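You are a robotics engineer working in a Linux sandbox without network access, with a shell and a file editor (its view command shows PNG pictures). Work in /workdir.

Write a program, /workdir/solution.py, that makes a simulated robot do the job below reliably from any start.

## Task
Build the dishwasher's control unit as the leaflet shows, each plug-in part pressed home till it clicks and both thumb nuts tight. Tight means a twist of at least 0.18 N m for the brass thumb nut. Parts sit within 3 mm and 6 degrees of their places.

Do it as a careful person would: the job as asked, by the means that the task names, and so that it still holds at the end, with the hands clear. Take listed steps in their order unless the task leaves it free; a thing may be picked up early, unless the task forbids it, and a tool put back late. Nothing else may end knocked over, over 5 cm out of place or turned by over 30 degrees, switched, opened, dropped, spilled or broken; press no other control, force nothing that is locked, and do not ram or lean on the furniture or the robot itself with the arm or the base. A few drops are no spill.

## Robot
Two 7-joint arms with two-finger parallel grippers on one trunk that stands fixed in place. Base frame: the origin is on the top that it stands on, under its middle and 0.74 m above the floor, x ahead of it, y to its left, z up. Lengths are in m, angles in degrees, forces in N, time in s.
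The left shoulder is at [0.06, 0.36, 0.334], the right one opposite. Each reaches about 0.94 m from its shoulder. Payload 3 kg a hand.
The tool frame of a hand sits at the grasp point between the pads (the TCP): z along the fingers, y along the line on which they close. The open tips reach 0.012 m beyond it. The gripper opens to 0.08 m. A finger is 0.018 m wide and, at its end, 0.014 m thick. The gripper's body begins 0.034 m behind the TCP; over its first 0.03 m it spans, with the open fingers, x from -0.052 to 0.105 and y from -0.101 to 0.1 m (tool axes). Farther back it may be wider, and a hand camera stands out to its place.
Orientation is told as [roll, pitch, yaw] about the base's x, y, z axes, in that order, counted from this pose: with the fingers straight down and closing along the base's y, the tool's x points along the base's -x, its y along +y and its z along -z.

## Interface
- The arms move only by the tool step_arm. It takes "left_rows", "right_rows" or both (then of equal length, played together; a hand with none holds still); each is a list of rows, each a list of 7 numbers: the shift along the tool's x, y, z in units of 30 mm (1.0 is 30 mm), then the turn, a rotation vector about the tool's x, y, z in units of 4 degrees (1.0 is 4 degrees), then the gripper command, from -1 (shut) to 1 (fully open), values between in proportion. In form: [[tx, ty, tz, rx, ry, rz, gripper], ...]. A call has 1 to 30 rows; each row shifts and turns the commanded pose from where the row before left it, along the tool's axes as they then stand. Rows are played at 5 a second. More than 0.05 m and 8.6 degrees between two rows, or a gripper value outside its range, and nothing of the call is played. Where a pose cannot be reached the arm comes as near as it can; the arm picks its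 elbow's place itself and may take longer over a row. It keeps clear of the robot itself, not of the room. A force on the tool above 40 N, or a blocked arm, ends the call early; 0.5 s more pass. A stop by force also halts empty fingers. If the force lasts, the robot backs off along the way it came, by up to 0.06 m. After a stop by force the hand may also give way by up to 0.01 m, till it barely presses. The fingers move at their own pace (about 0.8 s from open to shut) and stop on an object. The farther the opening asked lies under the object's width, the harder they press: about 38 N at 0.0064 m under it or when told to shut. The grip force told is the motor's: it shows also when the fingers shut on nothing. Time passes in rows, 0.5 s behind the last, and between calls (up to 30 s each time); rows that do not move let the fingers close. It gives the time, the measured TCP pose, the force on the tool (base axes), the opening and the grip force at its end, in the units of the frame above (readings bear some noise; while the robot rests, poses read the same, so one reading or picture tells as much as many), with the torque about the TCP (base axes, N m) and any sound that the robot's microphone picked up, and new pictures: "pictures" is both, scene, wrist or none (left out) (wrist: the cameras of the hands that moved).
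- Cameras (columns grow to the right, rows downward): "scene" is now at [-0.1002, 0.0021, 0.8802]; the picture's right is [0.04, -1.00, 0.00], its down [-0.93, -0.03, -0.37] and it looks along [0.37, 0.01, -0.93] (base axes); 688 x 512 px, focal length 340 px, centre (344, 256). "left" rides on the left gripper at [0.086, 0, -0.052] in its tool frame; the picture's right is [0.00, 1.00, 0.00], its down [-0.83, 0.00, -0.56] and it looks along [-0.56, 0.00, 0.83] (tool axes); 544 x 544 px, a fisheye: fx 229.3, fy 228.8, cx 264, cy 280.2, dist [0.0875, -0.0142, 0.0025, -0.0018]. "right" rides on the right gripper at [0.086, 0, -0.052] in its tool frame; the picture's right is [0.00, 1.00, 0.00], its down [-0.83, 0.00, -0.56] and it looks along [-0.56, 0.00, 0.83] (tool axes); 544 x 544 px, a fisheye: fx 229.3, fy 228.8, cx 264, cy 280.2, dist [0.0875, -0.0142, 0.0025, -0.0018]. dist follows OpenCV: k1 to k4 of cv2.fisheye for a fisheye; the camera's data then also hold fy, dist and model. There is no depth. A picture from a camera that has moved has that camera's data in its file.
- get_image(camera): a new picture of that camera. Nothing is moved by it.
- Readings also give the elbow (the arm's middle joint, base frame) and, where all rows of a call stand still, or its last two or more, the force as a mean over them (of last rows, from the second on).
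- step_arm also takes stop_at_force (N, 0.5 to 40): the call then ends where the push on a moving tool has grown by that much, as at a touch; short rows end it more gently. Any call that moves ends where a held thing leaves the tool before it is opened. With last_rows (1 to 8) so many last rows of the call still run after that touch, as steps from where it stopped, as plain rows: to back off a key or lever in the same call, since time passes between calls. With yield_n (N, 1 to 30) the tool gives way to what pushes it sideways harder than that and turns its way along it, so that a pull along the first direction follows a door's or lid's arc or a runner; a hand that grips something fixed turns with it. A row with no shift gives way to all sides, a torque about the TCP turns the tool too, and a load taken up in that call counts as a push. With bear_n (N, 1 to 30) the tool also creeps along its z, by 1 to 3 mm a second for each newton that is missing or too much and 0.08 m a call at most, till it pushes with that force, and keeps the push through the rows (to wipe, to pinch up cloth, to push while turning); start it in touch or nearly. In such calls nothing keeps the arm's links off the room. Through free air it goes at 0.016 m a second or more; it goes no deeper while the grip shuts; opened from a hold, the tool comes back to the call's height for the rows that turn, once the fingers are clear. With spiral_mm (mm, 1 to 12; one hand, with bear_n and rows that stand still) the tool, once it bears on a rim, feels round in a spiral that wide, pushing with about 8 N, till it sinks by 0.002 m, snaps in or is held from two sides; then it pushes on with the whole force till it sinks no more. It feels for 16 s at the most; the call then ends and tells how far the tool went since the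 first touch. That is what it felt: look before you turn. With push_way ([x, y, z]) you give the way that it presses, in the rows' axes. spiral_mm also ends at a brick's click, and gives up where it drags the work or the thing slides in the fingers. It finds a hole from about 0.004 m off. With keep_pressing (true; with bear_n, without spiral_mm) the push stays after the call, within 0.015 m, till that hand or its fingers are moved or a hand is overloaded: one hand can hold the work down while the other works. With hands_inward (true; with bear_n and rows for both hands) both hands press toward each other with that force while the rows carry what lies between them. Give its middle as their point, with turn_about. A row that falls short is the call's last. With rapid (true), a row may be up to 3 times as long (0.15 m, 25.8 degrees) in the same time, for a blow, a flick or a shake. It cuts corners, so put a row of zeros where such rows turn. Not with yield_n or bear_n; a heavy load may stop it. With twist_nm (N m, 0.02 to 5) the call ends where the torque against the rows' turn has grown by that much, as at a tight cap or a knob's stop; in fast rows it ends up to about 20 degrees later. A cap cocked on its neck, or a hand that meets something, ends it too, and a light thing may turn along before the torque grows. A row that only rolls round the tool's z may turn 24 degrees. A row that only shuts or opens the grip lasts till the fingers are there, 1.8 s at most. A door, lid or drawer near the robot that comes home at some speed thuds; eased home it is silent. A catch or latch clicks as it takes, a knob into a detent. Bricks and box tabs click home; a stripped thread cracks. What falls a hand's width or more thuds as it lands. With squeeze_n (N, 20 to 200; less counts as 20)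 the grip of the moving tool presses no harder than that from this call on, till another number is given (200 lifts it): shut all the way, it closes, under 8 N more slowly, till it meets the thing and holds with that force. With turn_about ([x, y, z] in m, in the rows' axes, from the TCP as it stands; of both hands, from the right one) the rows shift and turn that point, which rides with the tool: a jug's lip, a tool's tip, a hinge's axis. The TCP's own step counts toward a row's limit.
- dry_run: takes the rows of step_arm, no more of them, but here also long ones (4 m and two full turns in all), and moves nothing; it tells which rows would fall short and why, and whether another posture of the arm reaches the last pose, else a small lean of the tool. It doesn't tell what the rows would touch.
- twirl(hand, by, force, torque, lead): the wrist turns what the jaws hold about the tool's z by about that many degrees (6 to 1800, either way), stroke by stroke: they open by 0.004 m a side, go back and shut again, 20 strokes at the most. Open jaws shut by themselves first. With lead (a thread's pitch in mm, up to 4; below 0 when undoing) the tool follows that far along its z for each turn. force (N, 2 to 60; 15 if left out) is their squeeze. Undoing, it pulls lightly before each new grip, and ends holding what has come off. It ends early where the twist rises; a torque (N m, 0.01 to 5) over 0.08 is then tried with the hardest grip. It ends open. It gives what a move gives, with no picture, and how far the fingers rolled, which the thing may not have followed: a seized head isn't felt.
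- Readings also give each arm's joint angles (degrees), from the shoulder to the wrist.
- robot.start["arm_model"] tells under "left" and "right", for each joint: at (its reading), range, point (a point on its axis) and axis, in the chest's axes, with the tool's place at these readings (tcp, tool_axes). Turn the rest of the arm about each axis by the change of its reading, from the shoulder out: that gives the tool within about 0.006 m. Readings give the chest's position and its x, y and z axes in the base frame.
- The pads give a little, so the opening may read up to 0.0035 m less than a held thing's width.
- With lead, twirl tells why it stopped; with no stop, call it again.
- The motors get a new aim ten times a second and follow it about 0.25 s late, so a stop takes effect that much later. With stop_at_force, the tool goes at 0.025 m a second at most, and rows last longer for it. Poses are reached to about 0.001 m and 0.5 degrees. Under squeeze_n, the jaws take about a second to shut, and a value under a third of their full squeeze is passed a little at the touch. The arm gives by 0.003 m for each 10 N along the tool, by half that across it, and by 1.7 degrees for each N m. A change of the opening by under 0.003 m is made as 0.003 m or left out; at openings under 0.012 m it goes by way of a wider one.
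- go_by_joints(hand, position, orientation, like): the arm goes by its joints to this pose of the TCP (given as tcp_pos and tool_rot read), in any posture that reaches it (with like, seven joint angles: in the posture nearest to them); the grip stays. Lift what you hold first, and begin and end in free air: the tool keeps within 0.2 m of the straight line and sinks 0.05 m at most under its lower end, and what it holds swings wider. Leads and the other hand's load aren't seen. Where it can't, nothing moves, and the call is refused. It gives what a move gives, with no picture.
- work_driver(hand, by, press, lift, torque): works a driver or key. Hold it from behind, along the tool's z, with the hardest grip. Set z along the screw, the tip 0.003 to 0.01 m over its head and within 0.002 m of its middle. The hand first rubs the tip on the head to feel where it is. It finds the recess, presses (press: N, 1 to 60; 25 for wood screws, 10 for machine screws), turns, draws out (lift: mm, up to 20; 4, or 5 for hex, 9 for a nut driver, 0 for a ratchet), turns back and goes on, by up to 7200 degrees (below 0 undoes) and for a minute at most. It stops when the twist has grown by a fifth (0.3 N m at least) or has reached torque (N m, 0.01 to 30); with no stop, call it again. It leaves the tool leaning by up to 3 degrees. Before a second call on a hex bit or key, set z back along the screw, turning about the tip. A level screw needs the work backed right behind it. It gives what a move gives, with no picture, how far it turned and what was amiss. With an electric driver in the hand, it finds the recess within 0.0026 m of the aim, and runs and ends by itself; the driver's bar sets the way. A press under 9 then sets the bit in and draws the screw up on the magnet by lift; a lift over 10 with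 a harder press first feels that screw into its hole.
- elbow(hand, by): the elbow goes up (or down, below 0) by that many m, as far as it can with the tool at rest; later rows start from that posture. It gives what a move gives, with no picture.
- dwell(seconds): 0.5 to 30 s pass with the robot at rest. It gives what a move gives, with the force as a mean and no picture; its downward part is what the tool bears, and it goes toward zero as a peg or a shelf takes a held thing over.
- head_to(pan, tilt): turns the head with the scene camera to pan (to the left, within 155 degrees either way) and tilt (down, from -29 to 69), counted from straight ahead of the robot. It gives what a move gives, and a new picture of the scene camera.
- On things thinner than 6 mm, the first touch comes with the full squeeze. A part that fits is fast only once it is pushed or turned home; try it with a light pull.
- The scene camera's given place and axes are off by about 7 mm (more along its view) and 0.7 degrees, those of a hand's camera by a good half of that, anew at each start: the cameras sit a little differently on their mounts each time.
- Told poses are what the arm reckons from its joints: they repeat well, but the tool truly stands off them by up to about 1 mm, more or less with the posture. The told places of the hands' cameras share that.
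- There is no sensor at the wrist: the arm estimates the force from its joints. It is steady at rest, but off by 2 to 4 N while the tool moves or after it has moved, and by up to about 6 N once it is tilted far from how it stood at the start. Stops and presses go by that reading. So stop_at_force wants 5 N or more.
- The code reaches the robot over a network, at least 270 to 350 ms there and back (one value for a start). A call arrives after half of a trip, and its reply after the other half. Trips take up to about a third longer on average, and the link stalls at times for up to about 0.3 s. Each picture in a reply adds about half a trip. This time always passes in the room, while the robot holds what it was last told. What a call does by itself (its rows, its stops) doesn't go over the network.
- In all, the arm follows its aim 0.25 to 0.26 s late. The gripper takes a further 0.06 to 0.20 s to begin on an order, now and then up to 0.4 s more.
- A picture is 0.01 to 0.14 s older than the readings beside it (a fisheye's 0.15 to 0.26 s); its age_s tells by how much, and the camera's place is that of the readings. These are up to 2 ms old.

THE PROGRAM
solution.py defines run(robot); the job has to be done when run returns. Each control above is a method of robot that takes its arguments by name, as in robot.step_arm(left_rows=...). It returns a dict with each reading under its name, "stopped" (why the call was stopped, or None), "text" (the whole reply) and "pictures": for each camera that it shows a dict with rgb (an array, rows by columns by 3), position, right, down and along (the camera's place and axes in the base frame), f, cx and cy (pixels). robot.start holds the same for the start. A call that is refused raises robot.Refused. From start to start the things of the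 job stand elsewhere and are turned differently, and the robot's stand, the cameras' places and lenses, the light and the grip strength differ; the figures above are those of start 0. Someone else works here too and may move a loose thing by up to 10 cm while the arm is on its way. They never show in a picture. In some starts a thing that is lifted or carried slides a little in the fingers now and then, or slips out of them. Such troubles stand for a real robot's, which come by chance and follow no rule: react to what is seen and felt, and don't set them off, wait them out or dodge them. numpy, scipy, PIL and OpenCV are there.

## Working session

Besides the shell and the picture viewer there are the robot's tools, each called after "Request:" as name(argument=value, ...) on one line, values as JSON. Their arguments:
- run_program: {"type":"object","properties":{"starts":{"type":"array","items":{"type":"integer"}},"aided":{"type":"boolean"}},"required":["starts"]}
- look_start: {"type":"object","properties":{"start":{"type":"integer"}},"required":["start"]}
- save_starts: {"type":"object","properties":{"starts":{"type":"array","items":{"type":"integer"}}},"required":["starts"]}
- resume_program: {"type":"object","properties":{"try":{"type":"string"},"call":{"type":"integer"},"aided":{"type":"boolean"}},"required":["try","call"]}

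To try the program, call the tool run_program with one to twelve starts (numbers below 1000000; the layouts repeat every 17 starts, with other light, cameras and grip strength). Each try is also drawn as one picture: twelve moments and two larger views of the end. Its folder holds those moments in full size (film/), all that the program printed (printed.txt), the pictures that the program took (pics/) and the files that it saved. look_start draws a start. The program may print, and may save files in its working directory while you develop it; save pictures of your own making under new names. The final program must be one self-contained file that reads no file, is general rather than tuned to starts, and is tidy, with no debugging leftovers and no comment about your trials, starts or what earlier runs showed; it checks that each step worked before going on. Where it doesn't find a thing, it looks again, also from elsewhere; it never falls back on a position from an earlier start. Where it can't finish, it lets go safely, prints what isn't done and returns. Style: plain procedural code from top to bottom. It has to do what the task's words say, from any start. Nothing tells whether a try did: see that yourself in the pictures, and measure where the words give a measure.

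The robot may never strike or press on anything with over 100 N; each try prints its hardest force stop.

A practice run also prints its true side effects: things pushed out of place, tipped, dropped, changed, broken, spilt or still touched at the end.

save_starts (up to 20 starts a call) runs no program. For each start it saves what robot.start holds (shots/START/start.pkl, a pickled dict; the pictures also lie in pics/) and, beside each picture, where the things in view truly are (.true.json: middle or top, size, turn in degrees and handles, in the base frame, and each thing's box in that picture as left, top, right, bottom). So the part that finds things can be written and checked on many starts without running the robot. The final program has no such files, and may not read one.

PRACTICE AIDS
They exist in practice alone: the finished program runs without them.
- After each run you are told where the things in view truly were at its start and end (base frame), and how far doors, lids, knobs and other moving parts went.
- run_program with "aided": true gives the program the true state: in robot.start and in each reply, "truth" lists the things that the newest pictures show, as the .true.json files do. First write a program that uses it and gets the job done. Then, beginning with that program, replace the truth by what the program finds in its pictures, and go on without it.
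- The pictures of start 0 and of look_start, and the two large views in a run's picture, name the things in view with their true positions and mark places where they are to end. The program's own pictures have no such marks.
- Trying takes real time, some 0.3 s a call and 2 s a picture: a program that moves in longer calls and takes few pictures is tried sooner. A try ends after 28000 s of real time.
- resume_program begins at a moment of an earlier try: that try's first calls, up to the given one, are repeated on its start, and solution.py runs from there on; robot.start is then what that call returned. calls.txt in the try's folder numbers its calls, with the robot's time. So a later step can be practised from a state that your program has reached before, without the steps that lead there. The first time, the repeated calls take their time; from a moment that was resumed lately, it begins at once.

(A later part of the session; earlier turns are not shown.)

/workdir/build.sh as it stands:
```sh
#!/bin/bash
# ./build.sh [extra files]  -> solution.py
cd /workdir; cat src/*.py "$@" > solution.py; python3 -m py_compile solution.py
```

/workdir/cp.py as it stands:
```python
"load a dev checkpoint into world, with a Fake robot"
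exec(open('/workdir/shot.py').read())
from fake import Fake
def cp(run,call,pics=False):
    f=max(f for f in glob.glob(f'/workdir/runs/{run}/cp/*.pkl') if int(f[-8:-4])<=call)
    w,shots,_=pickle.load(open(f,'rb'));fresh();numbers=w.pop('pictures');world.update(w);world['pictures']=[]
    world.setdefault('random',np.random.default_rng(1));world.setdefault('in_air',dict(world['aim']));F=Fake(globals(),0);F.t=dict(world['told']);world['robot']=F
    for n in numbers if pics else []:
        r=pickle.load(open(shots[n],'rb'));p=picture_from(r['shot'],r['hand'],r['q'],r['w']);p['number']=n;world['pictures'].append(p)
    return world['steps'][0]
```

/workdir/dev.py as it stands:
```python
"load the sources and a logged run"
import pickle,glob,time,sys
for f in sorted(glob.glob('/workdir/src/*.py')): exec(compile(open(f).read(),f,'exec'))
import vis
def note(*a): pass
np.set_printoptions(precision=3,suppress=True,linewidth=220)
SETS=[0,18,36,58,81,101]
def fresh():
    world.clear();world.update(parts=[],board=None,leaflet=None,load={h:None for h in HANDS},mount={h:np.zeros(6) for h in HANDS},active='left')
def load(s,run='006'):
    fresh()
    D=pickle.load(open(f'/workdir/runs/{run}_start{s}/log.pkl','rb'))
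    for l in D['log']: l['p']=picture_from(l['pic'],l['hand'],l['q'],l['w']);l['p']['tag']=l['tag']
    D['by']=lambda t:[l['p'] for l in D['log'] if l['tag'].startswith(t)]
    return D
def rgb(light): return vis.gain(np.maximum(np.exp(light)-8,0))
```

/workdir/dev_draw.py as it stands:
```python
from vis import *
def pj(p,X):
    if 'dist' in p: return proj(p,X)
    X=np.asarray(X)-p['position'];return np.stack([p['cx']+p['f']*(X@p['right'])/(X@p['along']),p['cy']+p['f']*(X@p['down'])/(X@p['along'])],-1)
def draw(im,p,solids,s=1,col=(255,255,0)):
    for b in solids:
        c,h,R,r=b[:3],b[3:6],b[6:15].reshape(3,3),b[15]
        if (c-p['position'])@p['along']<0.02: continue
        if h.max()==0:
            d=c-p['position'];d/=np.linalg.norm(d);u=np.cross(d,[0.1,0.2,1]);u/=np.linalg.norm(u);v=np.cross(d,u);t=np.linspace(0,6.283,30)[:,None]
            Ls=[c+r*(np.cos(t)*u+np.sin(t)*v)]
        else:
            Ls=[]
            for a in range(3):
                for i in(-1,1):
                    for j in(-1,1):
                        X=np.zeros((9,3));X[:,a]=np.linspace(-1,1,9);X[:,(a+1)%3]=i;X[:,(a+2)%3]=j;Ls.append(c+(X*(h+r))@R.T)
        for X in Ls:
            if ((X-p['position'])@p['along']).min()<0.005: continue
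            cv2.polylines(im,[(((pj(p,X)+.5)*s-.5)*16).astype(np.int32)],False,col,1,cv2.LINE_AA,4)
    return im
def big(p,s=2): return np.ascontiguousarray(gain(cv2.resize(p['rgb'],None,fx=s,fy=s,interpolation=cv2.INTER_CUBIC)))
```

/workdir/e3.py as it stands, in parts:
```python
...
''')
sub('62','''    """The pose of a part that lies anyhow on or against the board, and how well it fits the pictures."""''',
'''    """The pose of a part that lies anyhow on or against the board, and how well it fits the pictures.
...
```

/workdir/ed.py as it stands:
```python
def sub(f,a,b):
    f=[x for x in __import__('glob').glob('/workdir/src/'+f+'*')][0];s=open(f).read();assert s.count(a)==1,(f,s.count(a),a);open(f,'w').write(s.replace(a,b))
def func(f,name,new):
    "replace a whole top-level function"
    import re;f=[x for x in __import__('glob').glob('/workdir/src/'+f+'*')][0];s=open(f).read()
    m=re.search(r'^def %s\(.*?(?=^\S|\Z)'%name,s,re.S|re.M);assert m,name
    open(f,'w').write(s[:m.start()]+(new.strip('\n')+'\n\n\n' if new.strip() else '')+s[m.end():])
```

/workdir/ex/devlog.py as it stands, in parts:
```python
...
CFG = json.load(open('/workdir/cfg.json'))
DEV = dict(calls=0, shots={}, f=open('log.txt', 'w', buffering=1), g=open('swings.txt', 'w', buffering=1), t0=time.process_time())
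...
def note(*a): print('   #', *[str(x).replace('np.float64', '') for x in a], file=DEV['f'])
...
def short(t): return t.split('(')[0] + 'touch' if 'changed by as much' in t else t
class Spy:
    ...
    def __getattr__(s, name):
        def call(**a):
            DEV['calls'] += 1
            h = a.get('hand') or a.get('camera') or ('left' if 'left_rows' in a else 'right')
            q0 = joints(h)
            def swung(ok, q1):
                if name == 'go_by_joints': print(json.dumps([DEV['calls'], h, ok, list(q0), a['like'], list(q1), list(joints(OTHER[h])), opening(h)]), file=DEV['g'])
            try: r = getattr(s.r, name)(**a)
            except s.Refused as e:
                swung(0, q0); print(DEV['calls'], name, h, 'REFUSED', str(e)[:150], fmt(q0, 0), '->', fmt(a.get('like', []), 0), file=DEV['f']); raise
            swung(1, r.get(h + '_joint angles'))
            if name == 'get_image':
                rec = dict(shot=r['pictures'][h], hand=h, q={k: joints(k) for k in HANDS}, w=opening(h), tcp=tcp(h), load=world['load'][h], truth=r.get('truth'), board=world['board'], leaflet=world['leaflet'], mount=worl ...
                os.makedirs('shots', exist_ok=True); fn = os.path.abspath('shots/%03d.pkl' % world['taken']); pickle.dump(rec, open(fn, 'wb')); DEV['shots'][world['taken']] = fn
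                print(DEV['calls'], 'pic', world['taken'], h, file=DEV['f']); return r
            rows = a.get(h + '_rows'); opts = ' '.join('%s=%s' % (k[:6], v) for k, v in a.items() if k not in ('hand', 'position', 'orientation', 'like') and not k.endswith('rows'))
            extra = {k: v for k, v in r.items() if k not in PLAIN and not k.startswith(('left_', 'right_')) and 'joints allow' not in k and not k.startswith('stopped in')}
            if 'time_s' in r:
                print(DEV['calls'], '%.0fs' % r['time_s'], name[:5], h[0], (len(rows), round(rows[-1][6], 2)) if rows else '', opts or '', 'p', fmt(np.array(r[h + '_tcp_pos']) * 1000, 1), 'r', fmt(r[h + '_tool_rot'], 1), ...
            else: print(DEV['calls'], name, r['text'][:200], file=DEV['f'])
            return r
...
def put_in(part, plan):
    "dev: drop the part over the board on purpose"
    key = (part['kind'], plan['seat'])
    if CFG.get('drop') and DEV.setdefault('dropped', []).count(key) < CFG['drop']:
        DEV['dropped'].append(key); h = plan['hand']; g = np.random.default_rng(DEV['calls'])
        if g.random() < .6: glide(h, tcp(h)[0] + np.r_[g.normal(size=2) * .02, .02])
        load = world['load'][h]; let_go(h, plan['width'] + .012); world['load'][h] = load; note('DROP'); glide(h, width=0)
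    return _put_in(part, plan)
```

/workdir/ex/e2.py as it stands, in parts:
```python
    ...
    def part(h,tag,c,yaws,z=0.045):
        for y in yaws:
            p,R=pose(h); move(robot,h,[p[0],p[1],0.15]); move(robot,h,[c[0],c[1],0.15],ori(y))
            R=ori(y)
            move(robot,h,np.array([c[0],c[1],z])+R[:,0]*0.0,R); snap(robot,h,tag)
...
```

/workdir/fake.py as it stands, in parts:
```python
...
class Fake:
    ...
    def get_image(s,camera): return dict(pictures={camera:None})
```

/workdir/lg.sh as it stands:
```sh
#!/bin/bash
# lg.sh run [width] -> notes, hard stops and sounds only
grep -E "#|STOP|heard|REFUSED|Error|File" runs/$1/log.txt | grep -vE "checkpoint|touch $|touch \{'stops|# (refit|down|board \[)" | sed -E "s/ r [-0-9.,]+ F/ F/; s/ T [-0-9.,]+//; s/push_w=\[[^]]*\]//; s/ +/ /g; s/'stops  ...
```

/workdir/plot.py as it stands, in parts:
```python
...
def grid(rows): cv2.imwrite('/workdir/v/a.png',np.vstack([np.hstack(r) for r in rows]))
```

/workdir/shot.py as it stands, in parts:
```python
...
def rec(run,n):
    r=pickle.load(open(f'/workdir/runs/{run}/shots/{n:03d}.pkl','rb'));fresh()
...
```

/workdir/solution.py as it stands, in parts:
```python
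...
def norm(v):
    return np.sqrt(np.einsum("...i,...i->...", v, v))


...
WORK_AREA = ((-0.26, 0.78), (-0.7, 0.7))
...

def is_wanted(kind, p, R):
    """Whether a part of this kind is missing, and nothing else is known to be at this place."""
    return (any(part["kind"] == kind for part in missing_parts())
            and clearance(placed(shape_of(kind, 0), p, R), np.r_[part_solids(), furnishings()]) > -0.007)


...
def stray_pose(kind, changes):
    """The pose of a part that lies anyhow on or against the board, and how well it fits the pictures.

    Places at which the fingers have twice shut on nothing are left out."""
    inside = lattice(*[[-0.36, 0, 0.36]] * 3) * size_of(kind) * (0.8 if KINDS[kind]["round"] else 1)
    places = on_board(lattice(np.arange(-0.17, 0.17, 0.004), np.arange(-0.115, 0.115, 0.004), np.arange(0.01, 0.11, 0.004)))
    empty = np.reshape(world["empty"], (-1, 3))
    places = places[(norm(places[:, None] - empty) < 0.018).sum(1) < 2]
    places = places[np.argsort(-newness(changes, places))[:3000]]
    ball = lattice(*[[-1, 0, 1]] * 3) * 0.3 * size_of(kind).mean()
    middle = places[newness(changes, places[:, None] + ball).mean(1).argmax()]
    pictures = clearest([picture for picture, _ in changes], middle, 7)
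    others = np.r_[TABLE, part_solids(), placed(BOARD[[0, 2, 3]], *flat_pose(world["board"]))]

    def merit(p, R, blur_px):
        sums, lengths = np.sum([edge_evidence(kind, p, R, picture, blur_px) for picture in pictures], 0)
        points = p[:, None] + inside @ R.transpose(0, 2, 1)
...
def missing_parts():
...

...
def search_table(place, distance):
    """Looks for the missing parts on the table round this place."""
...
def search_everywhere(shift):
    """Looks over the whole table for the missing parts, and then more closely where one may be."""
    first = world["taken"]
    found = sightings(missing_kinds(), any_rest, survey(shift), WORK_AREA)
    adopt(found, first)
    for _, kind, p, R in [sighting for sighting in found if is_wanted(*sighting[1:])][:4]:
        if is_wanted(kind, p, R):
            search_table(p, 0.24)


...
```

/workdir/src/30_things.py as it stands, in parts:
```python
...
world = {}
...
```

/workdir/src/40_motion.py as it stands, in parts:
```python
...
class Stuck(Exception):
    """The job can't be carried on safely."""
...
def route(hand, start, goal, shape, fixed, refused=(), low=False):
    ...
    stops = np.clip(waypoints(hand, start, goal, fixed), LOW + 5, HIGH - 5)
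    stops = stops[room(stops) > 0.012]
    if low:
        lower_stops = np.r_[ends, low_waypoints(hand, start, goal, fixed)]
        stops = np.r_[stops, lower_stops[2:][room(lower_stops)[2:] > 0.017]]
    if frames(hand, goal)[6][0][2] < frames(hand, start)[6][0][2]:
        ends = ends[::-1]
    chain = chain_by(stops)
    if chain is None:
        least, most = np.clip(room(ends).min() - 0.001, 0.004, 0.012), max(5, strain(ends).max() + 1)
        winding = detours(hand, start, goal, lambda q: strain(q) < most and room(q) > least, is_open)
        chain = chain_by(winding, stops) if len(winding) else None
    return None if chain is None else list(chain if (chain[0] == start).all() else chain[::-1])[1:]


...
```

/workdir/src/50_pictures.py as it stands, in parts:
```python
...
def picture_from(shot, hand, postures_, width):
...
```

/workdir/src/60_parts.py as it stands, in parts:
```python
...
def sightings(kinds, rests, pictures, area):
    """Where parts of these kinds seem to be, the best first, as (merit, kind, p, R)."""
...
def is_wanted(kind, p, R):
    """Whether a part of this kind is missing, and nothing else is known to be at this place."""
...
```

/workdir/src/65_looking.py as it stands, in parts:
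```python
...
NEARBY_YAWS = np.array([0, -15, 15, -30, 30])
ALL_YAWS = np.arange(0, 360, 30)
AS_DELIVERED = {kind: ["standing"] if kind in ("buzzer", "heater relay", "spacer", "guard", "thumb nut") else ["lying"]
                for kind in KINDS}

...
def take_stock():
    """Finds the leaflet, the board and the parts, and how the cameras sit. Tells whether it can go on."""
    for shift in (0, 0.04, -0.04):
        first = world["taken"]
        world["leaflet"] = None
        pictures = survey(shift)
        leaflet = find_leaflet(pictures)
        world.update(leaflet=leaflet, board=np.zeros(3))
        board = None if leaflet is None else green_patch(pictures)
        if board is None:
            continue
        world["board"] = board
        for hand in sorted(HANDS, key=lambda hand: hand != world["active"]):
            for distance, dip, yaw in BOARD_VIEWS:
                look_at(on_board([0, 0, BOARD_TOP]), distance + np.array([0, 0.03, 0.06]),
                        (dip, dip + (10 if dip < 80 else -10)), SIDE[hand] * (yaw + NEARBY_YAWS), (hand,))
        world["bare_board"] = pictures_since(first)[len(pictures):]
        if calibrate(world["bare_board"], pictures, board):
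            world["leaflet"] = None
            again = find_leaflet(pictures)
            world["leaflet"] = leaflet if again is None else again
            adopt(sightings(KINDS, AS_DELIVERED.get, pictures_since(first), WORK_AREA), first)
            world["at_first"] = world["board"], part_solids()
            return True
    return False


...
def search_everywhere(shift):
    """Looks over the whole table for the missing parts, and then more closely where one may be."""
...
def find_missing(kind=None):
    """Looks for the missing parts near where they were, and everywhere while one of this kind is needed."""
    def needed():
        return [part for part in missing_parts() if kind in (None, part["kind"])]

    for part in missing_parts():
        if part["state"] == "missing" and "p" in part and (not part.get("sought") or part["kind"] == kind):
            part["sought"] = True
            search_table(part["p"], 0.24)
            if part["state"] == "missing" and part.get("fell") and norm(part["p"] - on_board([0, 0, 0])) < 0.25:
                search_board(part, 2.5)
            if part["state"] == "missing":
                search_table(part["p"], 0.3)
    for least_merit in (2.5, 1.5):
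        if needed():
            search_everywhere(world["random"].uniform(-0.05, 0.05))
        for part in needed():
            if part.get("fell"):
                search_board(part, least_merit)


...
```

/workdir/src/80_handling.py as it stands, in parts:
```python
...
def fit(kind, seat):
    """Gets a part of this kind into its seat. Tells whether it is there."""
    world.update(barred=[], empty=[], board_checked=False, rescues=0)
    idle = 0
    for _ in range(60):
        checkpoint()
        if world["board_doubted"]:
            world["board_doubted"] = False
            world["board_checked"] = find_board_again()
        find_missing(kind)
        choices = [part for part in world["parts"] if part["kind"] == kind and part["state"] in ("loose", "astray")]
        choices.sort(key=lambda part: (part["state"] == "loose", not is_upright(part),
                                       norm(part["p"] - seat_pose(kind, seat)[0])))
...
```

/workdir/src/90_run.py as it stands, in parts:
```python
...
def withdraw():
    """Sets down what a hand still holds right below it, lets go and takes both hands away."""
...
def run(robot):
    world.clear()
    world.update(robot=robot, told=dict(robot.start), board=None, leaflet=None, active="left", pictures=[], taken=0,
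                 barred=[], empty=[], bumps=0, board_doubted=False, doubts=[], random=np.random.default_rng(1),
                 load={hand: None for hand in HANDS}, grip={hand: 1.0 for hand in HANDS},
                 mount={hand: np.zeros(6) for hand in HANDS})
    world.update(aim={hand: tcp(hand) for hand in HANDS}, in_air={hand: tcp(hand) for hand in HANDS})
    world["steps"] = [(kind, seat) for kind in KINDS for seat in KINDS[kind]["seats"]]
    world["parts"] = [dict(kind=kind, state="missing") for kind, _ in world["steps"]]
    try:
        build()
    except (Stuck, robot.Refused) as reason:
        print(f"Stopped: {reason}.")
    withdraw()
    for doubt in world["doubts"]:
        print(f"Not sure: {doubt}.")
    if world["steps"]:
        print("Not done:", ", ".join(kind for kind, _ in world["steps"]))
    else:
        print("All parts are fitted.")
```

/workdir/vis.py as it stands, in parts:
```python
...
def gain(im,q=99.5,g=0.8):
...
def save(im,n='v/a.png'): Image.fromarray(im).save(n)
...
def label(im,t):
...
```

```bash
cd /workdir && export OMP_NUM_THREADS=1 && grep -nE "heard|found|gone|lost|checkpoint" runs/020_start25/log.txt | sed -E "s/ p [-0-9.,]+ r [-0-9.,]+ F [-0-9,]+ T [-0-9.,]+//" | cut -c1-130 | head -30; cat > t30.py <<'E'
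exec(open('/workdir/shot.py').read())
ims=[vis.label(vis.gain(rec(r,n)['shot']['rgb']),r[:3]+' %d'%n) for r,n in (('019_start25',57),('020_start25',57),('020_start25',58))]
vis.save(vis.grid(ims,3))
E
python3 t30.py
```

```text
1:   # checkpoint call 271 cpu 0 [('small relay', (-28, 0))]
79:349 go_by_joints right REFUSED it found no way there; nothing moved -81,-27,-34,145,-23,66,-21 -> -111,-38,-65,165,-45,62,12
81:351 go_by_joints right REFUSED it found no way there; nothing moved -86,-29,-28,140,-20,73,-23 -> -111,-38,-65,165,-45,62,12
82:352 go_by_joints right REFUSED it found no way there; nothing moved -86,-29,-28,140,-20,73,-23 -> -98,-33,-46,152,-33,67,-6
84:354 go_by_joints right REFUSED it found no way there; nothing moved -85,-30,-26,134,-19,81,-24 -> -111,-38,-65,165,-45,62,12
85:355 go_by_joints right REFUSED it found no way there; nothing moved -85,-30,-26,134,-19,81,-24 -> -98,-34,-46,149,-32,71,-6
86:356 go_by_joints right REFUSED it found no way there; nothing moved -85,-30,-26,134,-19,81,-24 -> -124,-10,-34,157,-25,59,-16
87:357 go_by_joints right REFUSED it found no way there; nothing moved -85,-30,-26,134,-19,81,-24 -> -105,-20,-30,145,-22,70,-20
88:358 go_by_joints right REFUSED it found no way there; nothing moved -85,-30,-26,134,-19,81,-24 -> -105,-35,-30,135,-22,70,-20
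90:360 go_by_joints right REFUSED it found no way there; nothing moved -84,-30,-25,127,-18,88,-25 -> -124,-10,-34,157,-25,59,-16
91:361 go_by_joints right REFUSED it found no way there; nothing moved -84,-30,-25,127,-18,88,-25 -> -104,-20,-30,142,-22,74,-20
92:362 go_by_joints right REFUSED it found no way there; nothing moved -84,-30,-25,127,-18,88,-25 -> -107,-19,-49,162,-44,60,-20
93:363 go_by_joints right REFUSED it found no way there; nothing moved -84,-30,-25,127,-18,88,-25 -> -96,-25,-37,144,-31,74,-22
95:365 go_by_joints right REFUSED it found no way there; nothing moved -78,-31,-28,119,-20,96,-24 -> -107,-19,-49,162,-44,60,-20
96:366 go_by_joints right REFUSED it found no way there; nothing moved -78,-31,-28,119,-20,96,-24 -> -92,-25,-39,140,-32,78,-22
98:368 go_by_joints right REFUSED it found no way there; nothing moved -77,-29,-28,110,-19,103,-25 -> -107,-19,-49,162,-44,60,-20
99:369 go_by_joints right REFUSED it found no way there; nothing moved -77,-29,-28,110,-19,103,-25 -> -131,-6,-32,153,-14,61,-8
100:370 go_by_joints right REFUSED it found no way there; nothing moved -77,-29,-28,110,-19,103,-25 -> -104,-17,-30,131,-16,82,-16
101:371 go_by_joints right REFUSED it found no way there; nothing moved -77,-29,-28,110,-19,103,-25 -> -104,-32,-30,121,-16,82,-16
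103:373 go_by_joints right REFUSED it found no way there; nothing moved -73,-26,-29,99,-19,110,-26 -> -131,-6,-32,153,-14,61,-8
104:374 go_by_joints right REFUSED it found no way there; nothing moved -73,-26,-29,99,-19,110,-26 -> -102,-16,-31,126,-16,85,-17
105:375 go_by_joints right REFUSED it found no way there; nothing moved -73,-26,-29,99,-19,110,-26 -> -110,-59,-63,164,-50,82,18
107:377 go_by_joints right REFUSED it found no way there; nothing moved -75,-34,-32,139,-25,79,18 -> -110,-59,-63,164,-50,82,18
109:379 go_by_joints right REFUSED it found no way there; nothing moved -80,-33,-26,133,-21,85,14 -> -110,-59,-63,164,-50,82,18
111:381 go_by_joints right REFUSED it found no way there; nothing moved -86,-32,-20,126,-18,91,11 -> -110,-59,-63,164,-50,82,18
113:383 go_by_joints right REFUSED it found no way there; nothing moved -85,-30,-19,118,-17,97,10 -> -110,-59,-63,164,-50,82,18
115:385 go_by_joints right REFUSED it found no way there; nothing moved -82,-20,-20,87,-16,117,5 -> -115,-51,-56,166,-50,76,-6
116:386 go_by_joints right REFUSED it found no way there; nothing moved -82,-20,-20,87,-16,117,5 -> -99,-36,-38,126,-33,97,-1
118:388 go_by_joints right REFUSED it found no way there; nothing moved -82,-13,-21,71,-15,126,1 -> -115,-51,-56,166,-50,76,-6
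119:389 go_by_joints right REFUSED it found no way there; nothing moved -82,-13,-21,71,-15,126,1 -> -97,-17,-20,88,-12,112,4
```

View /workdir/v/a.png

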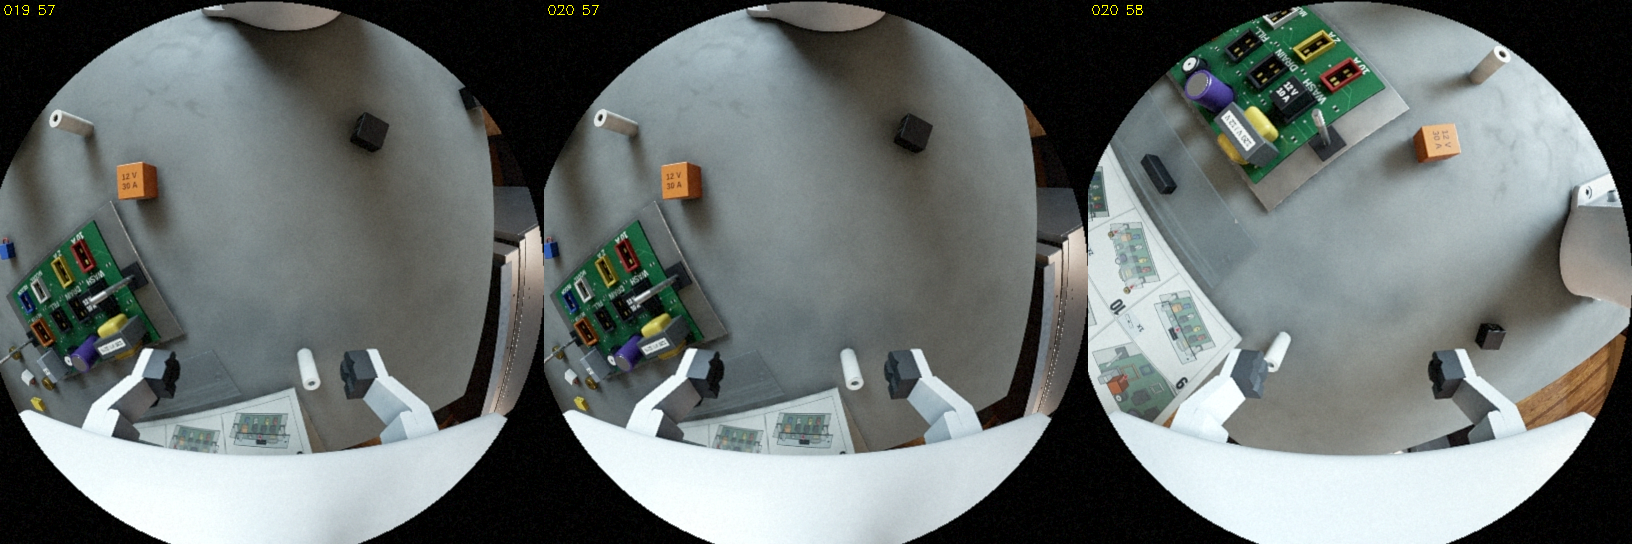

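```bash
cd /workdir
cat > e4.py <<'E'
from ed import *
sub('65','''        if needed():
            search_everywhere(world["random"].uniform(-0.05, 0.05))
''','''        if needed():
            if world["searches"] == MOST_SEARCHES:
                raise Stuck(f"a {needed()[0]['kind']} can't be found")
            world["searches"] += 1
            search_everywhere(world["random"].uniform(0, 0.07))
''')
sub('65','ALL_YAWS = np.arange(0, 360, 30)\n','ALL_YAWS = np.arange(0, 360, 30)\nMOST_SEARCHES = 4\n')
sub('65','for shift in (0, 0.04, -0.04):','for shift in (0, 0.03, 0.06):')
sub('80','world.update(barred=[], empty=[], board_checked=False, rescues=0)','world.update(barred=[], empty=[], board_checked=False, rescues=0, searches=0)')
sub('80','for _ in range(60):','for _ in range(45):')
sub('90','barred=[], empty=[], bumps=0,','barred=[], empty=[], searches=0, bumps=0,')
sub('40','''        if chain is None:
            return False
        for q in chain:''','''        if chain is None or sum((q == goal).all() for _, q in refused) == 3:
            return False
        for q in chain:''')
s=open('ex/devlog.py').read()
s=s.replace("            DEV['calls'] += 1\n","            DEV['calls'] += 1\n            if world['told']['time_s'] > CFG.get('until', 4500): raise TimeoutError('dev cap')\n")
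s=s.replace("if CFG.get('drop') and DEV","if CFG.get('drop') and (len(world['steps']) + DEV.setdefault('odd', int(world['board'][1] > 0))) % 2 and DEV")
s+='''
if CFG.get('drop'):
    _fit = fit
    def fit(kind, seat):
        try: ok = _fit(kind, seat)
        except Stuck as e: ok = False; note('STUCK', e); withdraw()
        note('RESULT', kind, ok)
        if not ok:
            for p in world['parts']:
                if p['kind'] == kind and p['state'] in ('missing', 'held'): p['state'] = 'gone'
        return True
    _search_board = search_board
    def search_board(part, least):
        _search_board(part, least)
        t = world['robot'].r.get_image(camera=world['active']).get('truth') or []
        word = part['kind'].split()[0] if part['kind'] != 'thumb nut' else 'nut'
        note('TRUE', [(x['centre'], x['yaw']) for x in (t['things'] if isinstance(t, dict) else t) if word in x['name']]); DEV['calls'] += 1
'''
open('ex/devlog.py','w').write(s)
E
python3 e4.py; cat > t34.py <<'E'
exec(open('/workdir/cp.py').read())
cp('019_start25',271);parts=world['parts']
for ns in ([56,57,58],[57,58,59,64]):
    P=[]
    for n in ns:
        r=pickle.load(open(f'/workdir/runs/019_start25/shots/{n:03d}.pkl','rb'));P.append(picture_from(r['shot'],r['hand'],r['q'],r['w']))
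    print(ns,[(round(m,2),p.round(3).tolist()) for m,k,p,R in sightings(['small relay'],any_rest,P,WORK_AREA) if is_wanted(k,p,R)][:4])
E
export OMP_NUM_THREADS=1; timeout 200 python3 t34.py
```

```text
[56, 57, 58] [(np.float64(0.79), [0.248, 0.517, 0.013]), (np.float64(0.77), [0.249, 0.515, 0.014]), (np.float64(0.74), [0.451, 0.526, 0.013]), (np.float64(0.71), [0.473, 0.52, 0.014])]
[57, 58, 59, 64] [(np.float64(0.86), [0.477, 0.521, 0.01]), (np.float64(0.82), [0.466, 0.511, 0.013]), (np.float64(0.79), [0.248, 0.517, 0.013]), (np.float64(0.77), [0.249, 0.515, 0.014])]
```

```bash
cd /workdir && cat > e5.py <<'E'
from ed import *
sub('60','''def is_wanted(kind, p, R):
    """Whether a part of this kind is missing, and nothing else is known to be at this place."""
    return (any(part["kind"] == kind for part in missing_parts())
''','''def proved_empty(places):
    """Whether the fingers have twice shut on nothing at these places."""
    return (norm(places[..., None, :] - np.reshape(world["empty"], (-1, 3))) < 0.018).sum(-1) >= 2


def is_wanted(kind, p, R):
    """Whether a part of this kind is missing, and nothing speaks against its being at this place."""
    return (any(part["kind"] == kind for part in missing_parts()) and not proved_empty(p)
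''')
sub('62','''    empty = np.reshape(world["empty"], (-1, 3))
    places = places[(norm(places[:, None] - empty) < 0.018).sum(1) < 2]
''','''    places = places[~proved_empty(places)]
''')
sub('62','''how well it fits the pictures.

    Places at which the fingers have twice shut on nothing are left out."""''','''how well it fits the pictures."""''')
sub('65','''    for _, kind, p, R in [sighting for sighting in found if is_wanted(*sighting[1:])][:4]:
        if is_wanted(kind, p, R):
            search_table(p, 0.24)
''','''    visited = []
    for _, kind, p, R in found:
        if len(visited) < 4 and is_wanted(kind, p, R) and all(norm(p - place) > 0.06 for place in visited):
            visited.append(p)
            search_table(p, 0.24)
''')
E
python3 e5.py; sed -i "s/world.setdefault('random',np.random.default_rng(1));/world.setdefault('random',np.random.default_rng(1));world.setdefault('empty',[]);/" cp.py; echo '{"drop":1,"until":4000}' > cfg.json; ./build.sh ex/devlog.py; python3 -m pyflakes solution.py 2>/dev/null | head; tail -32 ex/devlog.py | head -14
```

```text
_run = run
def run(robot):
    try: _run(Spy(robot))
    except Exception: traceback.print_exc(file=DEV['f']); print(traceback.format_exc()[-600:])
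    print('t', world['told']['time_s'], 'cpu %.0f' % (time.process_time() - DEV['t0']))

_put_in = put_in
def put_in(part, plan):
    "dev: drop the part over the board on purpose"
    key = (part['kind'], plan['seat'])
    if CFG.get('drop') and (len(world['steps']) + DEV.setdefault('odd', int(world['board'][1] > 0))) % 2 and DEV.setdefault('dropped', []).count(key) < CFG['drop']:
        DEV['dropped'].append(key); h = plan['hand']; g = np.random.default_rng(DEV['calls'])
        if g.random() < .6: glide(h, tcp(h)[0] + np.r_[g.normal(size=2) * .02, .02])
        load = world['load'][h]; let_go(h, plan['width'] + .012); world['load'][h] = load; note('DROP'); glide(h, width=0)
```

```bash
cd /workdir && python3 - <<'E'
import pickle,glob
for r in ('013_start13','013_start14','013_start15','010_start24'):
    print(r,pickle.load(open(sorted(glob.glob(f'runs/{r}/cp/*.pkl'))[0],'rb'))[0]['board'])
E
```

```text
013_start13 [ 2.83130592e-01 -4.49325473e-02  2.68583666e+02]
013_start14 [ 3.05789847e-01 -6.98886023e-02  2.70081817e+02]
013_start15 [ 3.21173231e-01 -2.79229391e-04  2.70901318e+02]
010_start24 [1.79642817e-01 1.16230244e-02 2.82706961e+02]
```

Request:
run_program(starts=[41,47], aided=true)

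```text
start 41: the program ran to its end; ended at 3093 s after 1265 calls; force stops 0; side effects: none; picture: runs/021_start41/film.png
truly, at the start (base frame, m): control board chassis middle [0.18, 0.012, 0.042], turned -78.0 degrees; spacer post middle [0.389, 0.274, 0.026], turned 64.0 degrees; spacer post middle [0.34, 0.322, 0.026], turned 117.0 degrees; splash guard middle [0.448, -0.027, 0.012], turned -92.0 degrees; small relay middle [0.226, 0.229, 0.01], turned -109.0 degrees; small relay middle [0.356, 0.183, 0.01], turned -107.0 degrees; small relay middle [0.446, 0.377, 0.01], turned 81.0 degrees; heater relay middle [0.426, 0.189, 0.016], turned 20.0 degrees; red fuse plug middle [0.337, -0.114, 0.007], turned 33.0 degrees; yellow fuse plug middle [0.339, -0.307, 0.007], turned 172.0 degrees; white jumper middle [0.143, -0.277, 0.008], turned 161.0 degrees; blue jumper middle [0.497, -0.293, 0.008], turned -114.0 degrees; program module middle [0.275, 0.322, 0.008], turned 103.0 degrees; capacitor can middle [0.351, -0.183, 0.014], turned 2.0 degrees; round buzzer middle [0.233, -0.177, 0.01], turned 50.0 degrees; brass thumb nut middle [0.453, -0.402, 0.007], turned -65.0 degrees
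truly, at the end (base frame, m): control board chassis middle [0.181, 0.011, 0.042], turned -77.0 degrees; spacer post middle [0.207, -0.112, 0.038], turned 170.0 degrees; splash guard middle [0.181, 0.011, 0.076], turned -77.0 degrees; small relay middle [0.175, 0.038, 0.026], turned -77.0 degrees; small relay middle [0.164, 0.085, 0.026], turned -78.0 degrees; small relay middle [0.185, -0.009, 0.026], turned -79.0 degrees; heater relay middle [0.197, -0.065, 0.028], turned -77.0 degrees; red fuse plug middle [0.114, 0.078, 0.025], turned 103.0 degrees; yellow fuse plug middle [0.124, 0.035, 0.025], turned -78.0 degrees; white jumper middle [0.091, -0.011, 0.013], turned -167.0 degrees; blue jumper middle [0.148, -0.072, 0.028], turned -78.0 degrees; program module middle [0.248, -0.064, 0.028], turned -77.0 degrees; capacitor can middle [0.227, 0.04, 0.034], turned -30.0 degrees; round buzzer middle [0.239, -0.013, 0.022], turned 65.0 degrees; brass thumb nut middle [0.208, -0.112, 0.074], turned -134.0 degrees; brass thumb nut middle [0.153, 0.134, 0.074], turned 84.0 degrees
All parts are fitted.
t 3093.1 cpu 283

start 47: the program ran to its end; ended at 4001 s after 1905 calls; force stops 0; side effects: none; picture: runs/021_start47/film.png
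truly, at the start (base frame, m): control board chassis middle [0.283, -0.045, 0.042], turned -91.0 degrees; spacer post middle [0.288, 0.18, 0.026], turned -110.0 degrees; spacer post middle [0.25, 0.345, 0.026], turned 6.0 degrees; splash guard middle [0.465, -0.02, 0.012], turned -89.0 degrees; small relay middle [0.358, 0.194, 0.01], turned 129.0 degrees; small relay middle [0.249, 0.254, 0.01], turned 166.0 degrees; small relay middle [0.046, 0.074, 0.01], turned 27.0 degrees; heater relay middle [0.342, 0.264, 0.016], turned 120.0 degrees; red fuse plug middle [0.384, -0.242, 0.007], turned 126.0 degrees; yellow fuse plug middle [0.121, -0.161, 0.007], turned -40.0 degrees; white jumper middle [0.235, -0.258, 0.008], turned 24.0 degrees; blue jumper middle [0.316, -0.234, 0.008], turned -3.0 degrees; program module middle [0.177, 0.137, 0.008], turned -71.0 degrees; capacitor can middle [0.439, -0.335, 0.014], turned 80.0 degrees; round buzzer middle [0.082, -0.254, 0.01], turned 92.0 degrees; brass thumb nut middle [0.257, -0.4, 0.007], turned 67.0 degrees
truly, at the end (base frame, m): 
q)
  File "solution.py", line 581, in go_straight
    command("go_by_joints", hand=hand, position=p.tolist(), orientation=angles.tolist(), like=q.tolist())
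    ~~~~~~~^^^^^^^^^^^^^^^^^^^^^^^^^^^^^^^^^^^^^^^^^^^^^^^^^^^^^^^^^^^^^^^^^^^^^^^^^^^^^^^^^^^^^^^^^^^^^^
  File "solution.py", line 374, in command
    reply = getattr(world["robot"], control)(**arguments)
  File "solution.py", line 2140, in call
    if world['told']['time_s'] > CFG.get('until', 4500): raise TimeoutError('dev cap')
                                                         ^^^^^^^^^^^^^^^^^^^^^^^^^^^^^
TimeoutError: dev cap

t 4001.0 cpu 405
```

```bash
cd /workdir; ./lg.sh 021_start41 150 | grep -vE "first stop|spiral|snap|twirl|pressed True|board None|REFUSED" | sed -E "s/\[[0-9, ]{30,}\]//" | awk '/DROP/{p=1} p{print} /RESULT/{p=0}' | cut -c1-135 | head -120
```

```text
 # DROP
 # lost [0.22 0.005 0.107]
 # stray buzzer [0.221 0.005 0.022] [-0.15 0.04 0.99] 3.19 0.71 
 # TRUE [([0.22, 0.005, 0.022], 49.0)]
 # plan buzzer (36, 52) [0.221 0.005 0.022] [-0.2 0. 1. ] ('right', False, 'rough', (2.5))
 # found buzzer [ 0.34 -0. 0.01] [0. 0. 1.] 1.62
 # plan buzzer (36, 52) [ 0.34 -0. 0.01] [0. 0. 1.] ('right', True, False, (1.4))
 # RESULT buzzer True
 # DROP
 # lost [ 0.247 -0.064 0.093]
 # stray program module [ 0.247 -0.064 0.035] [-0.01 0.01 1. ] 3.39 0.68 
 # TRUE [([0.248, -0.064, 0.035], -77.0)]
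 # plan program module (88, 50) [ 0.247 -0.064 0.035] [0. 0. 1.] ('left', True, False, (0.6))
 # RESULT program module True
 # DROP
 # lost [0.18 0.015 0.11 ]
 # stray small relay [0.217 0.007 0.026] [ 0.93 -0.33 -0.15] 3.14 0.7 
 # TRUE [([0.217, 0.007, 0.026], -144.0), ([0.164, 0.086, 0.026], -78.0), ([0.446, 0.377, 0.01], 81.0)]
 # plan small relay (-28, 0) [0.217 0.007 0.026] [ 0.9 -0.3 -0.1] ('left', False, 'rough', (3.6))
 # found small relay [0.338 0.075 0.01 ] [-0.8 0.6 0. ] 1.36
 # plan small relay (-28, 0) [0.338 0.075 0.01 ] [ 0.6 0.8 -0. ] ('left', False, False, (0.9))
 # plan small relay (-28, 0) [0.338 0.074 0.01 ] [ 0.5 -0.9 -0. ] ('right', False, False, (4.3))
 # plan small relay (-28, 0) [0.316 0.125 0.013] [-0. -0. 1.] ('right', True, False, (5.1))
 # RESULT small relay True
 # DROP
 # lost [ 0.219 -0.089 0.112]
 # stray heater relay [ 0.172 -0.108 0.028] [ 0.08 -0.27 0.96] 3.77 0.77 
 # TRUE [([0.172, -0.108, 0.027], -48.0)]
 # plan heater relay (78, 0) [ 0.172 -0.108 0.028] [ 0.1 -0.3 1. ] ('left', False, 'rough', (2.2))
 # found heater relay [ 0.263 -0.196 0.015] [0. 0. 1.] 1.39
 # plan heater relay (78, 0) [ 0.262 -0.196 0.015] [-0. 0. -1.] ('right', False, False, (2.9))
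 # plan heater relay (78, 0) [ 0.264 -0.251 0.014] [-0. -1. -0.] ('right', False, False, (5.9))
 # plan heater relay (78, 0) [ 0.264 -0.225 0.015] [-0. -0. 1.] ('left', True, False, (3.9))
 # RESULT heater relay True
 # DROP
 # lost [0.115 0.078 0.09 ]
 # stray red fuse [0.116 0.078 0.033] [ 0.04 -0.01 1. ] 3.38 0.66 
 # TRUE [([0.116, 0.078, 0.032], 104.0)]
 # plan red fuse (-80, -50) [0.116 0.078 0.033] [0. 0. 1.] ('right', True, False, (1.6))
 # RESULT red fuse True
 # DROP
 # lost [ 0.136 -0.03 0.108]
 # found white jumper [ 0.089 -0.013 0.007] [1. 0.2 0. ] 1.28
 # plan white jumper (26, -50) [ 0.089 -0.013 0.007] [1. 0.2 0. ] None
 # plan white jumper (26, -50) [ 0.089 -0.013 0.007] [1. 0.2 0. ] None
 # plan white jumper (26, -50) [ 0.089 -0.013 0.007] [1. 0.2 0. ] None
 # RESULT white jumper False
 # DROP
 # lost [ 0.21 -0.113 0.132]
 # found spacer [ 0.239 -0.157 0.009] [-1. 0.2 0. ] 1.34
 # plan spacer (127, 0) [ 0.239 -0.157 0.009] [-1. 0.2 0. ] ('left', False, False, (2.9))
 # plan spacer (127, 0) [ 0.239 -0.2 0.026] [ 0. -0. -1.] ('left', True, False, (0.6))
 # RESULT spacer True
 # DROP
 # lost [0.154 0.135 0.112]
 # stray thumb nut [0.154 0.133 0.08 ] [ 0.09 -0.03 1. ] 3.21 0.71 
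 # TRUE [([0.453, -0.402, 0.007], -65.0)]
 # plan thumb nut (-127, 0) [0.154 0.134 0.08 ] [0. 0. 1.] ('right', True, False, (0.9))
1214 2776s step_ r (5, -1.0) twist_=0.44800000000000006 p 152.8,133.1,82.4 F -1,1,1 w 24.5 STOP: stopped in row 5 (right hand): the tor
 # RESULT thumb nut True
```

```bash
cd /workdir && for d in 019_start57 019_start25 019_start67 020_start25 021_start41 021_start47; do echo $d $(stat -c %y runs/$d/solution.py | cut -c12-19) first $(ls -tr runs/$d/shots | head -1 | xargs -I{} stat -c %y runs/$d/shots/{} | cut -c12-19) last $(stat -c %y runs/$d/log.txt | cut -c12-19) film $(stat -c %y runs/$d/film.png | cut -c12-19) pics $(ls runs/$d/shots | wc -l); done; nproc; uptime; df -h . | tail -1; ps aux --sort=-%cpu | head -4 | cut -c1-150
```

```text
019_start57 03:29:40 first 03:29:47 last 04:04:57 film 00:00:00 pics 143
019_start25 03:29:27 first 03:29:34 last 04:37:01 film 00:00:00 pics 868
019_start67 03:29:26 first 03:29:33 last 04:12:49 film 00:00:00 pics 154
020_start25 05:31:12 first 05:37:09 last 08:45:46 film 00:00:00 pics 1682
021_start41 09:56:06 first 09:56:12 last 10:48:57 film 00:00:00 pics 262
021_start47 09:56:05 first 09:56:12 last 10:55:37 film 00:00:00 pics 491
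2
 13:38:41 up 1 day,  3:54,  0 users,  load average: 0.48, 0.10, 0.03
/dev/vda        252G   14G   68G  17% /
USER       PID %CPU %MEM    VSZ   RSS TTY      STAT START   TIME COMMAND
agent    10393  6.2  0.0   5888  3100 ?        S    13:38   0:00 bash /dev/fd/3
root         1  0.3  0.3  66004 14044 ?        S<Ll Dec30   5:44 /process_api --firecracker-init --addr 0.0.0.0:2024 --max-ws-buffer-size 32768 --bloc
```

```bash
cd /workdir && ./lg.sh 021_start47 150 | grep -vE "first stop|spiral|snap|twirl|pressed True|board None|REFUSED" | sed -E "s/\[[0-9, ]{30,}\]//" | awk '/DROP/{p=1} p{print} /RESULT/{p=0}' | cut -c1-125 | head -84
```

```text
 # DROP
 # lost [ 0.335 -0.03 0.098]
 # stray capacitor [ 0.334 -0.029 0.04 ] [-0.01 -0. 1. ] 3.13 0.64 
 # TRUE [([0.335, -0.028, 0.04], -1.0)]
 # plan capacitor (-18, 52) [ 0.335 -0.029 0.04 ] [0. 0. 1.] ('left', True, False, (0.2))
 # RESULT capacitor True
 # DROP
 # lost [0.312 0.052 0.11 ]
 # found small relay [0.162 0.137 0.01 ] [-0.9 0.5 0. ] 1.63
 # plan small relay (-76, 0) [0.161 0.137 0.01 ] [-0.9 0.5 0. ] ('right', False, False, (8.4))
 # plan small relay (-76, 0) [ 0.441 -0.325 0.013] [ 0. -0. 1.] ('right', True, False, (5.1))
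 # RESULT small relay True
 # DROP
 # lost [ 0.277 -0.057 0.11 ]
 # stray small relay [ 0.277 -0.056 0.033] [0.04 0.01 1. ] 2.92 0.68 
 # TRUE [([0.285, 0.031, 0.027], -92.0), ([0.277, -0.055, 0.033], 83.0), ([0.284, -0.017, 0.026], 88.0)]
 # plan small relay (20, 0) [ 0.277 -0.056 0.033] [0. 0. 1.] ('right', False, 'rough', (0.6))
 # found small relay [ 0.465 -0.276 0.013] [0. 0. 1.] 1.48
 # plan small relay (20, 0) [ 0.465 -0.276 0.013] [0. 0. 1.] ('right', True, False, (0.6))
 # RESULT small relay True
 # DROP
 # lost [ 0.212 -0.031 0.11 ]
 # stray yellow fuse [ 0.212 -0.031 0.025] [-0.02 -0. 1. ] 3.59 0.72 
 # TRUE [([0.212, -0.03, 0.025], -91.0)]
 # plan yellow fuse (-36, -50) [ 0.212 -0.031 0.025] [-0. -0. 1.] ('left', False, 'rough', (1.3))
 # found yellow fuse [0.415 0.198 0.012] [0. 0. 1.] 1.44
 # plan yellow fuse (-36, -50) [0.415 0.198 0.012] [0. 0. 1.] ('left', True, False, (0.5))
 # RESULT yellow fuse True
 # DROP
 # lost [ 0.229 -0.113 0.087]
 # stray blue jumper [ 0.21 -0.089 0.02 ] [-0.73 0.69 -0.03] 3.61 0.82 
 # TRUE [([0.213, -0.092, 0.021], -45.0)]
 # plan blue jumper (74, -50) [ 0.21 -0.089 0.02 ] [-0.7 0.7 -0. ] ('left', False, 'rough', (3.5))
 # found blue jumper [ 0.414 -0.25 0.007] [0.5 0.9 0. ] 1.38
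 # plan blue jumper (74, -50) [ 0.414 -0.25 0.007] [-0.5 -0.9 -0. ] ('right', False, False, (4.7))
 # plan blue jumper (74, -50) [ 0.389 -0.276 0.011] [0. 0. 1.] ('left', True, False, (1.8))
 # pressed False [ 0.392 -0.135 5.395]
 # finger tips True [ 1. -1.592 20.8 ]
 # RESULT blue jumper True
 # DROP
 # lost [0.292 0.084 0.152]
 # found spacer [0.331 0.193 0.009] [ 1. -0. 0.] 1.39
 # plan spacer (-127, 0) [0.249 0.344 0.026] [0. 0. 1.] ('right', False, False, (2.8))
 # plan spacer (-127, 0) [0.315 0.3 0.026] [0. 0. 1.] ('right', True, False, (1.2))
 # RESULT spacer True
 # DROP
 # lost [ 0.266 -0.025 0.137]
 # stray guard [ 0.191 -0.022 0.016] [ 0.01 -0.15 0.99] 2.24 0.59 
 # TRUE [([0.175, -0.009, 0.014], -100.0)]
 # stray guard [ 0.187 -0.016 0.011] [ 0.94 -0.05 -0.34] 2.19 0.58 
 # TRUE [([0.175, -0.009, 0.014], -100.0)]
 # stray guard [ 0.191 -0.023 0.017] [-0. -0.19 0.98] 2.19 0.58 
 # TRUE [([0.175, -0.009, 0.014], -100.0)]
 # plan guard (0, 0) [ 0.191 -0.023 0.017] [-0. -0.2 1. ] ('left', False, 'rough', (2.7))
 # blocked [0.349 0.327 7.382]
 # found guard [ 0.176 -0.01 0.014] [0. 0. 1.] 0.92
 # plan guard (0, 0) [ 0.176 -0.01 0.014] [0. 0. 1.] ('left', True, False, (0.4))
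 # gone guard [ 0.176 -0.01 0.014]
 # found guard [ 0.175 -0.009 0.014] [0. 0. 1.] 0.9
 # plan guard (0, 0) [ 0.175 -0.009 0.014] [0. 0. 1.] ('left', True, False, (0.4))
 # gone guard [ 0.175 -0.009 0.014]
 # found guard [ 0.175 -0.009 0.014] [0. 0. 1.] 0.9
 # plan guard (0, 0) [ 0.175 -0.009 0.014] [0. 0. 1.] ('left', True, False, (0.3))
 # gone guard [ 0.175 -0.009 0.014]
 # found guard [ 0.174 -0.011 0.014] [0. 0. 1.] 0.91
 # plan guard (0, 0) [ 0.174 -0.011 0.014] [0. 0. 1.] ('left', True, False, (0.3))
 # gone guard [ 0.174 -0.011 0.014]
 # found guard [ 0.175 -0.01 0.014] [0. 0. 1.] 0.9
 # plan guard (0, 0) [ 0.175 -0.01 0.014] [0. 0. 1.] ('left', True, False, (0.4))
 # gone guard [ 0.175 -0.01 0.014]
 # found guard [ 0.175 -0.01 0.014] [0. 0. 1.] 0.95
 # plan guard (0, 0) [ 0.175 -0.01 0.014] [0. 0. 1.] ('left', True, False, (0.4))
 # gone guard [ 0.175 -0.01 0.014]
 # found guard [ 0.174 -0.01 0.014] [0. 0. 1.] 0.92
 # plan guard (0, 0) [ 0.174 -0.01 0.014] [0. 0. 1.] ('left', True, False, (0.4))
 # gone guard [ 0.174 -0.01 0.014]
 # found guard [ 0.174 -0.01 0.014] [0. 0. 1.] 0.94
 # plan guard (0, 0) [ 0.174 -0.01 0.014] [0. 0. 1.] ('left', True, False, (0.3))
 # gone guard [ 0.174 -0.01 0.014]
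 # found guard [ 0.174 -0.01 0.014] [0. 0. 1.] 0.9
 # plan guard (0, 0) [ 0.174 -0.01 0.014] [0. 0. 1.] ('left', True, False, (0.3))
 # gone guard [ 0.174 -0.01 0.014]
 # found guard [ 0.175 -0.009 0.014] [0. 0. 1.] 0.9
 # plan guard (0, 0) [ 0.175 -0.009 0.014] [0. 0. 1.] ('left', True, False, (0.4))
```

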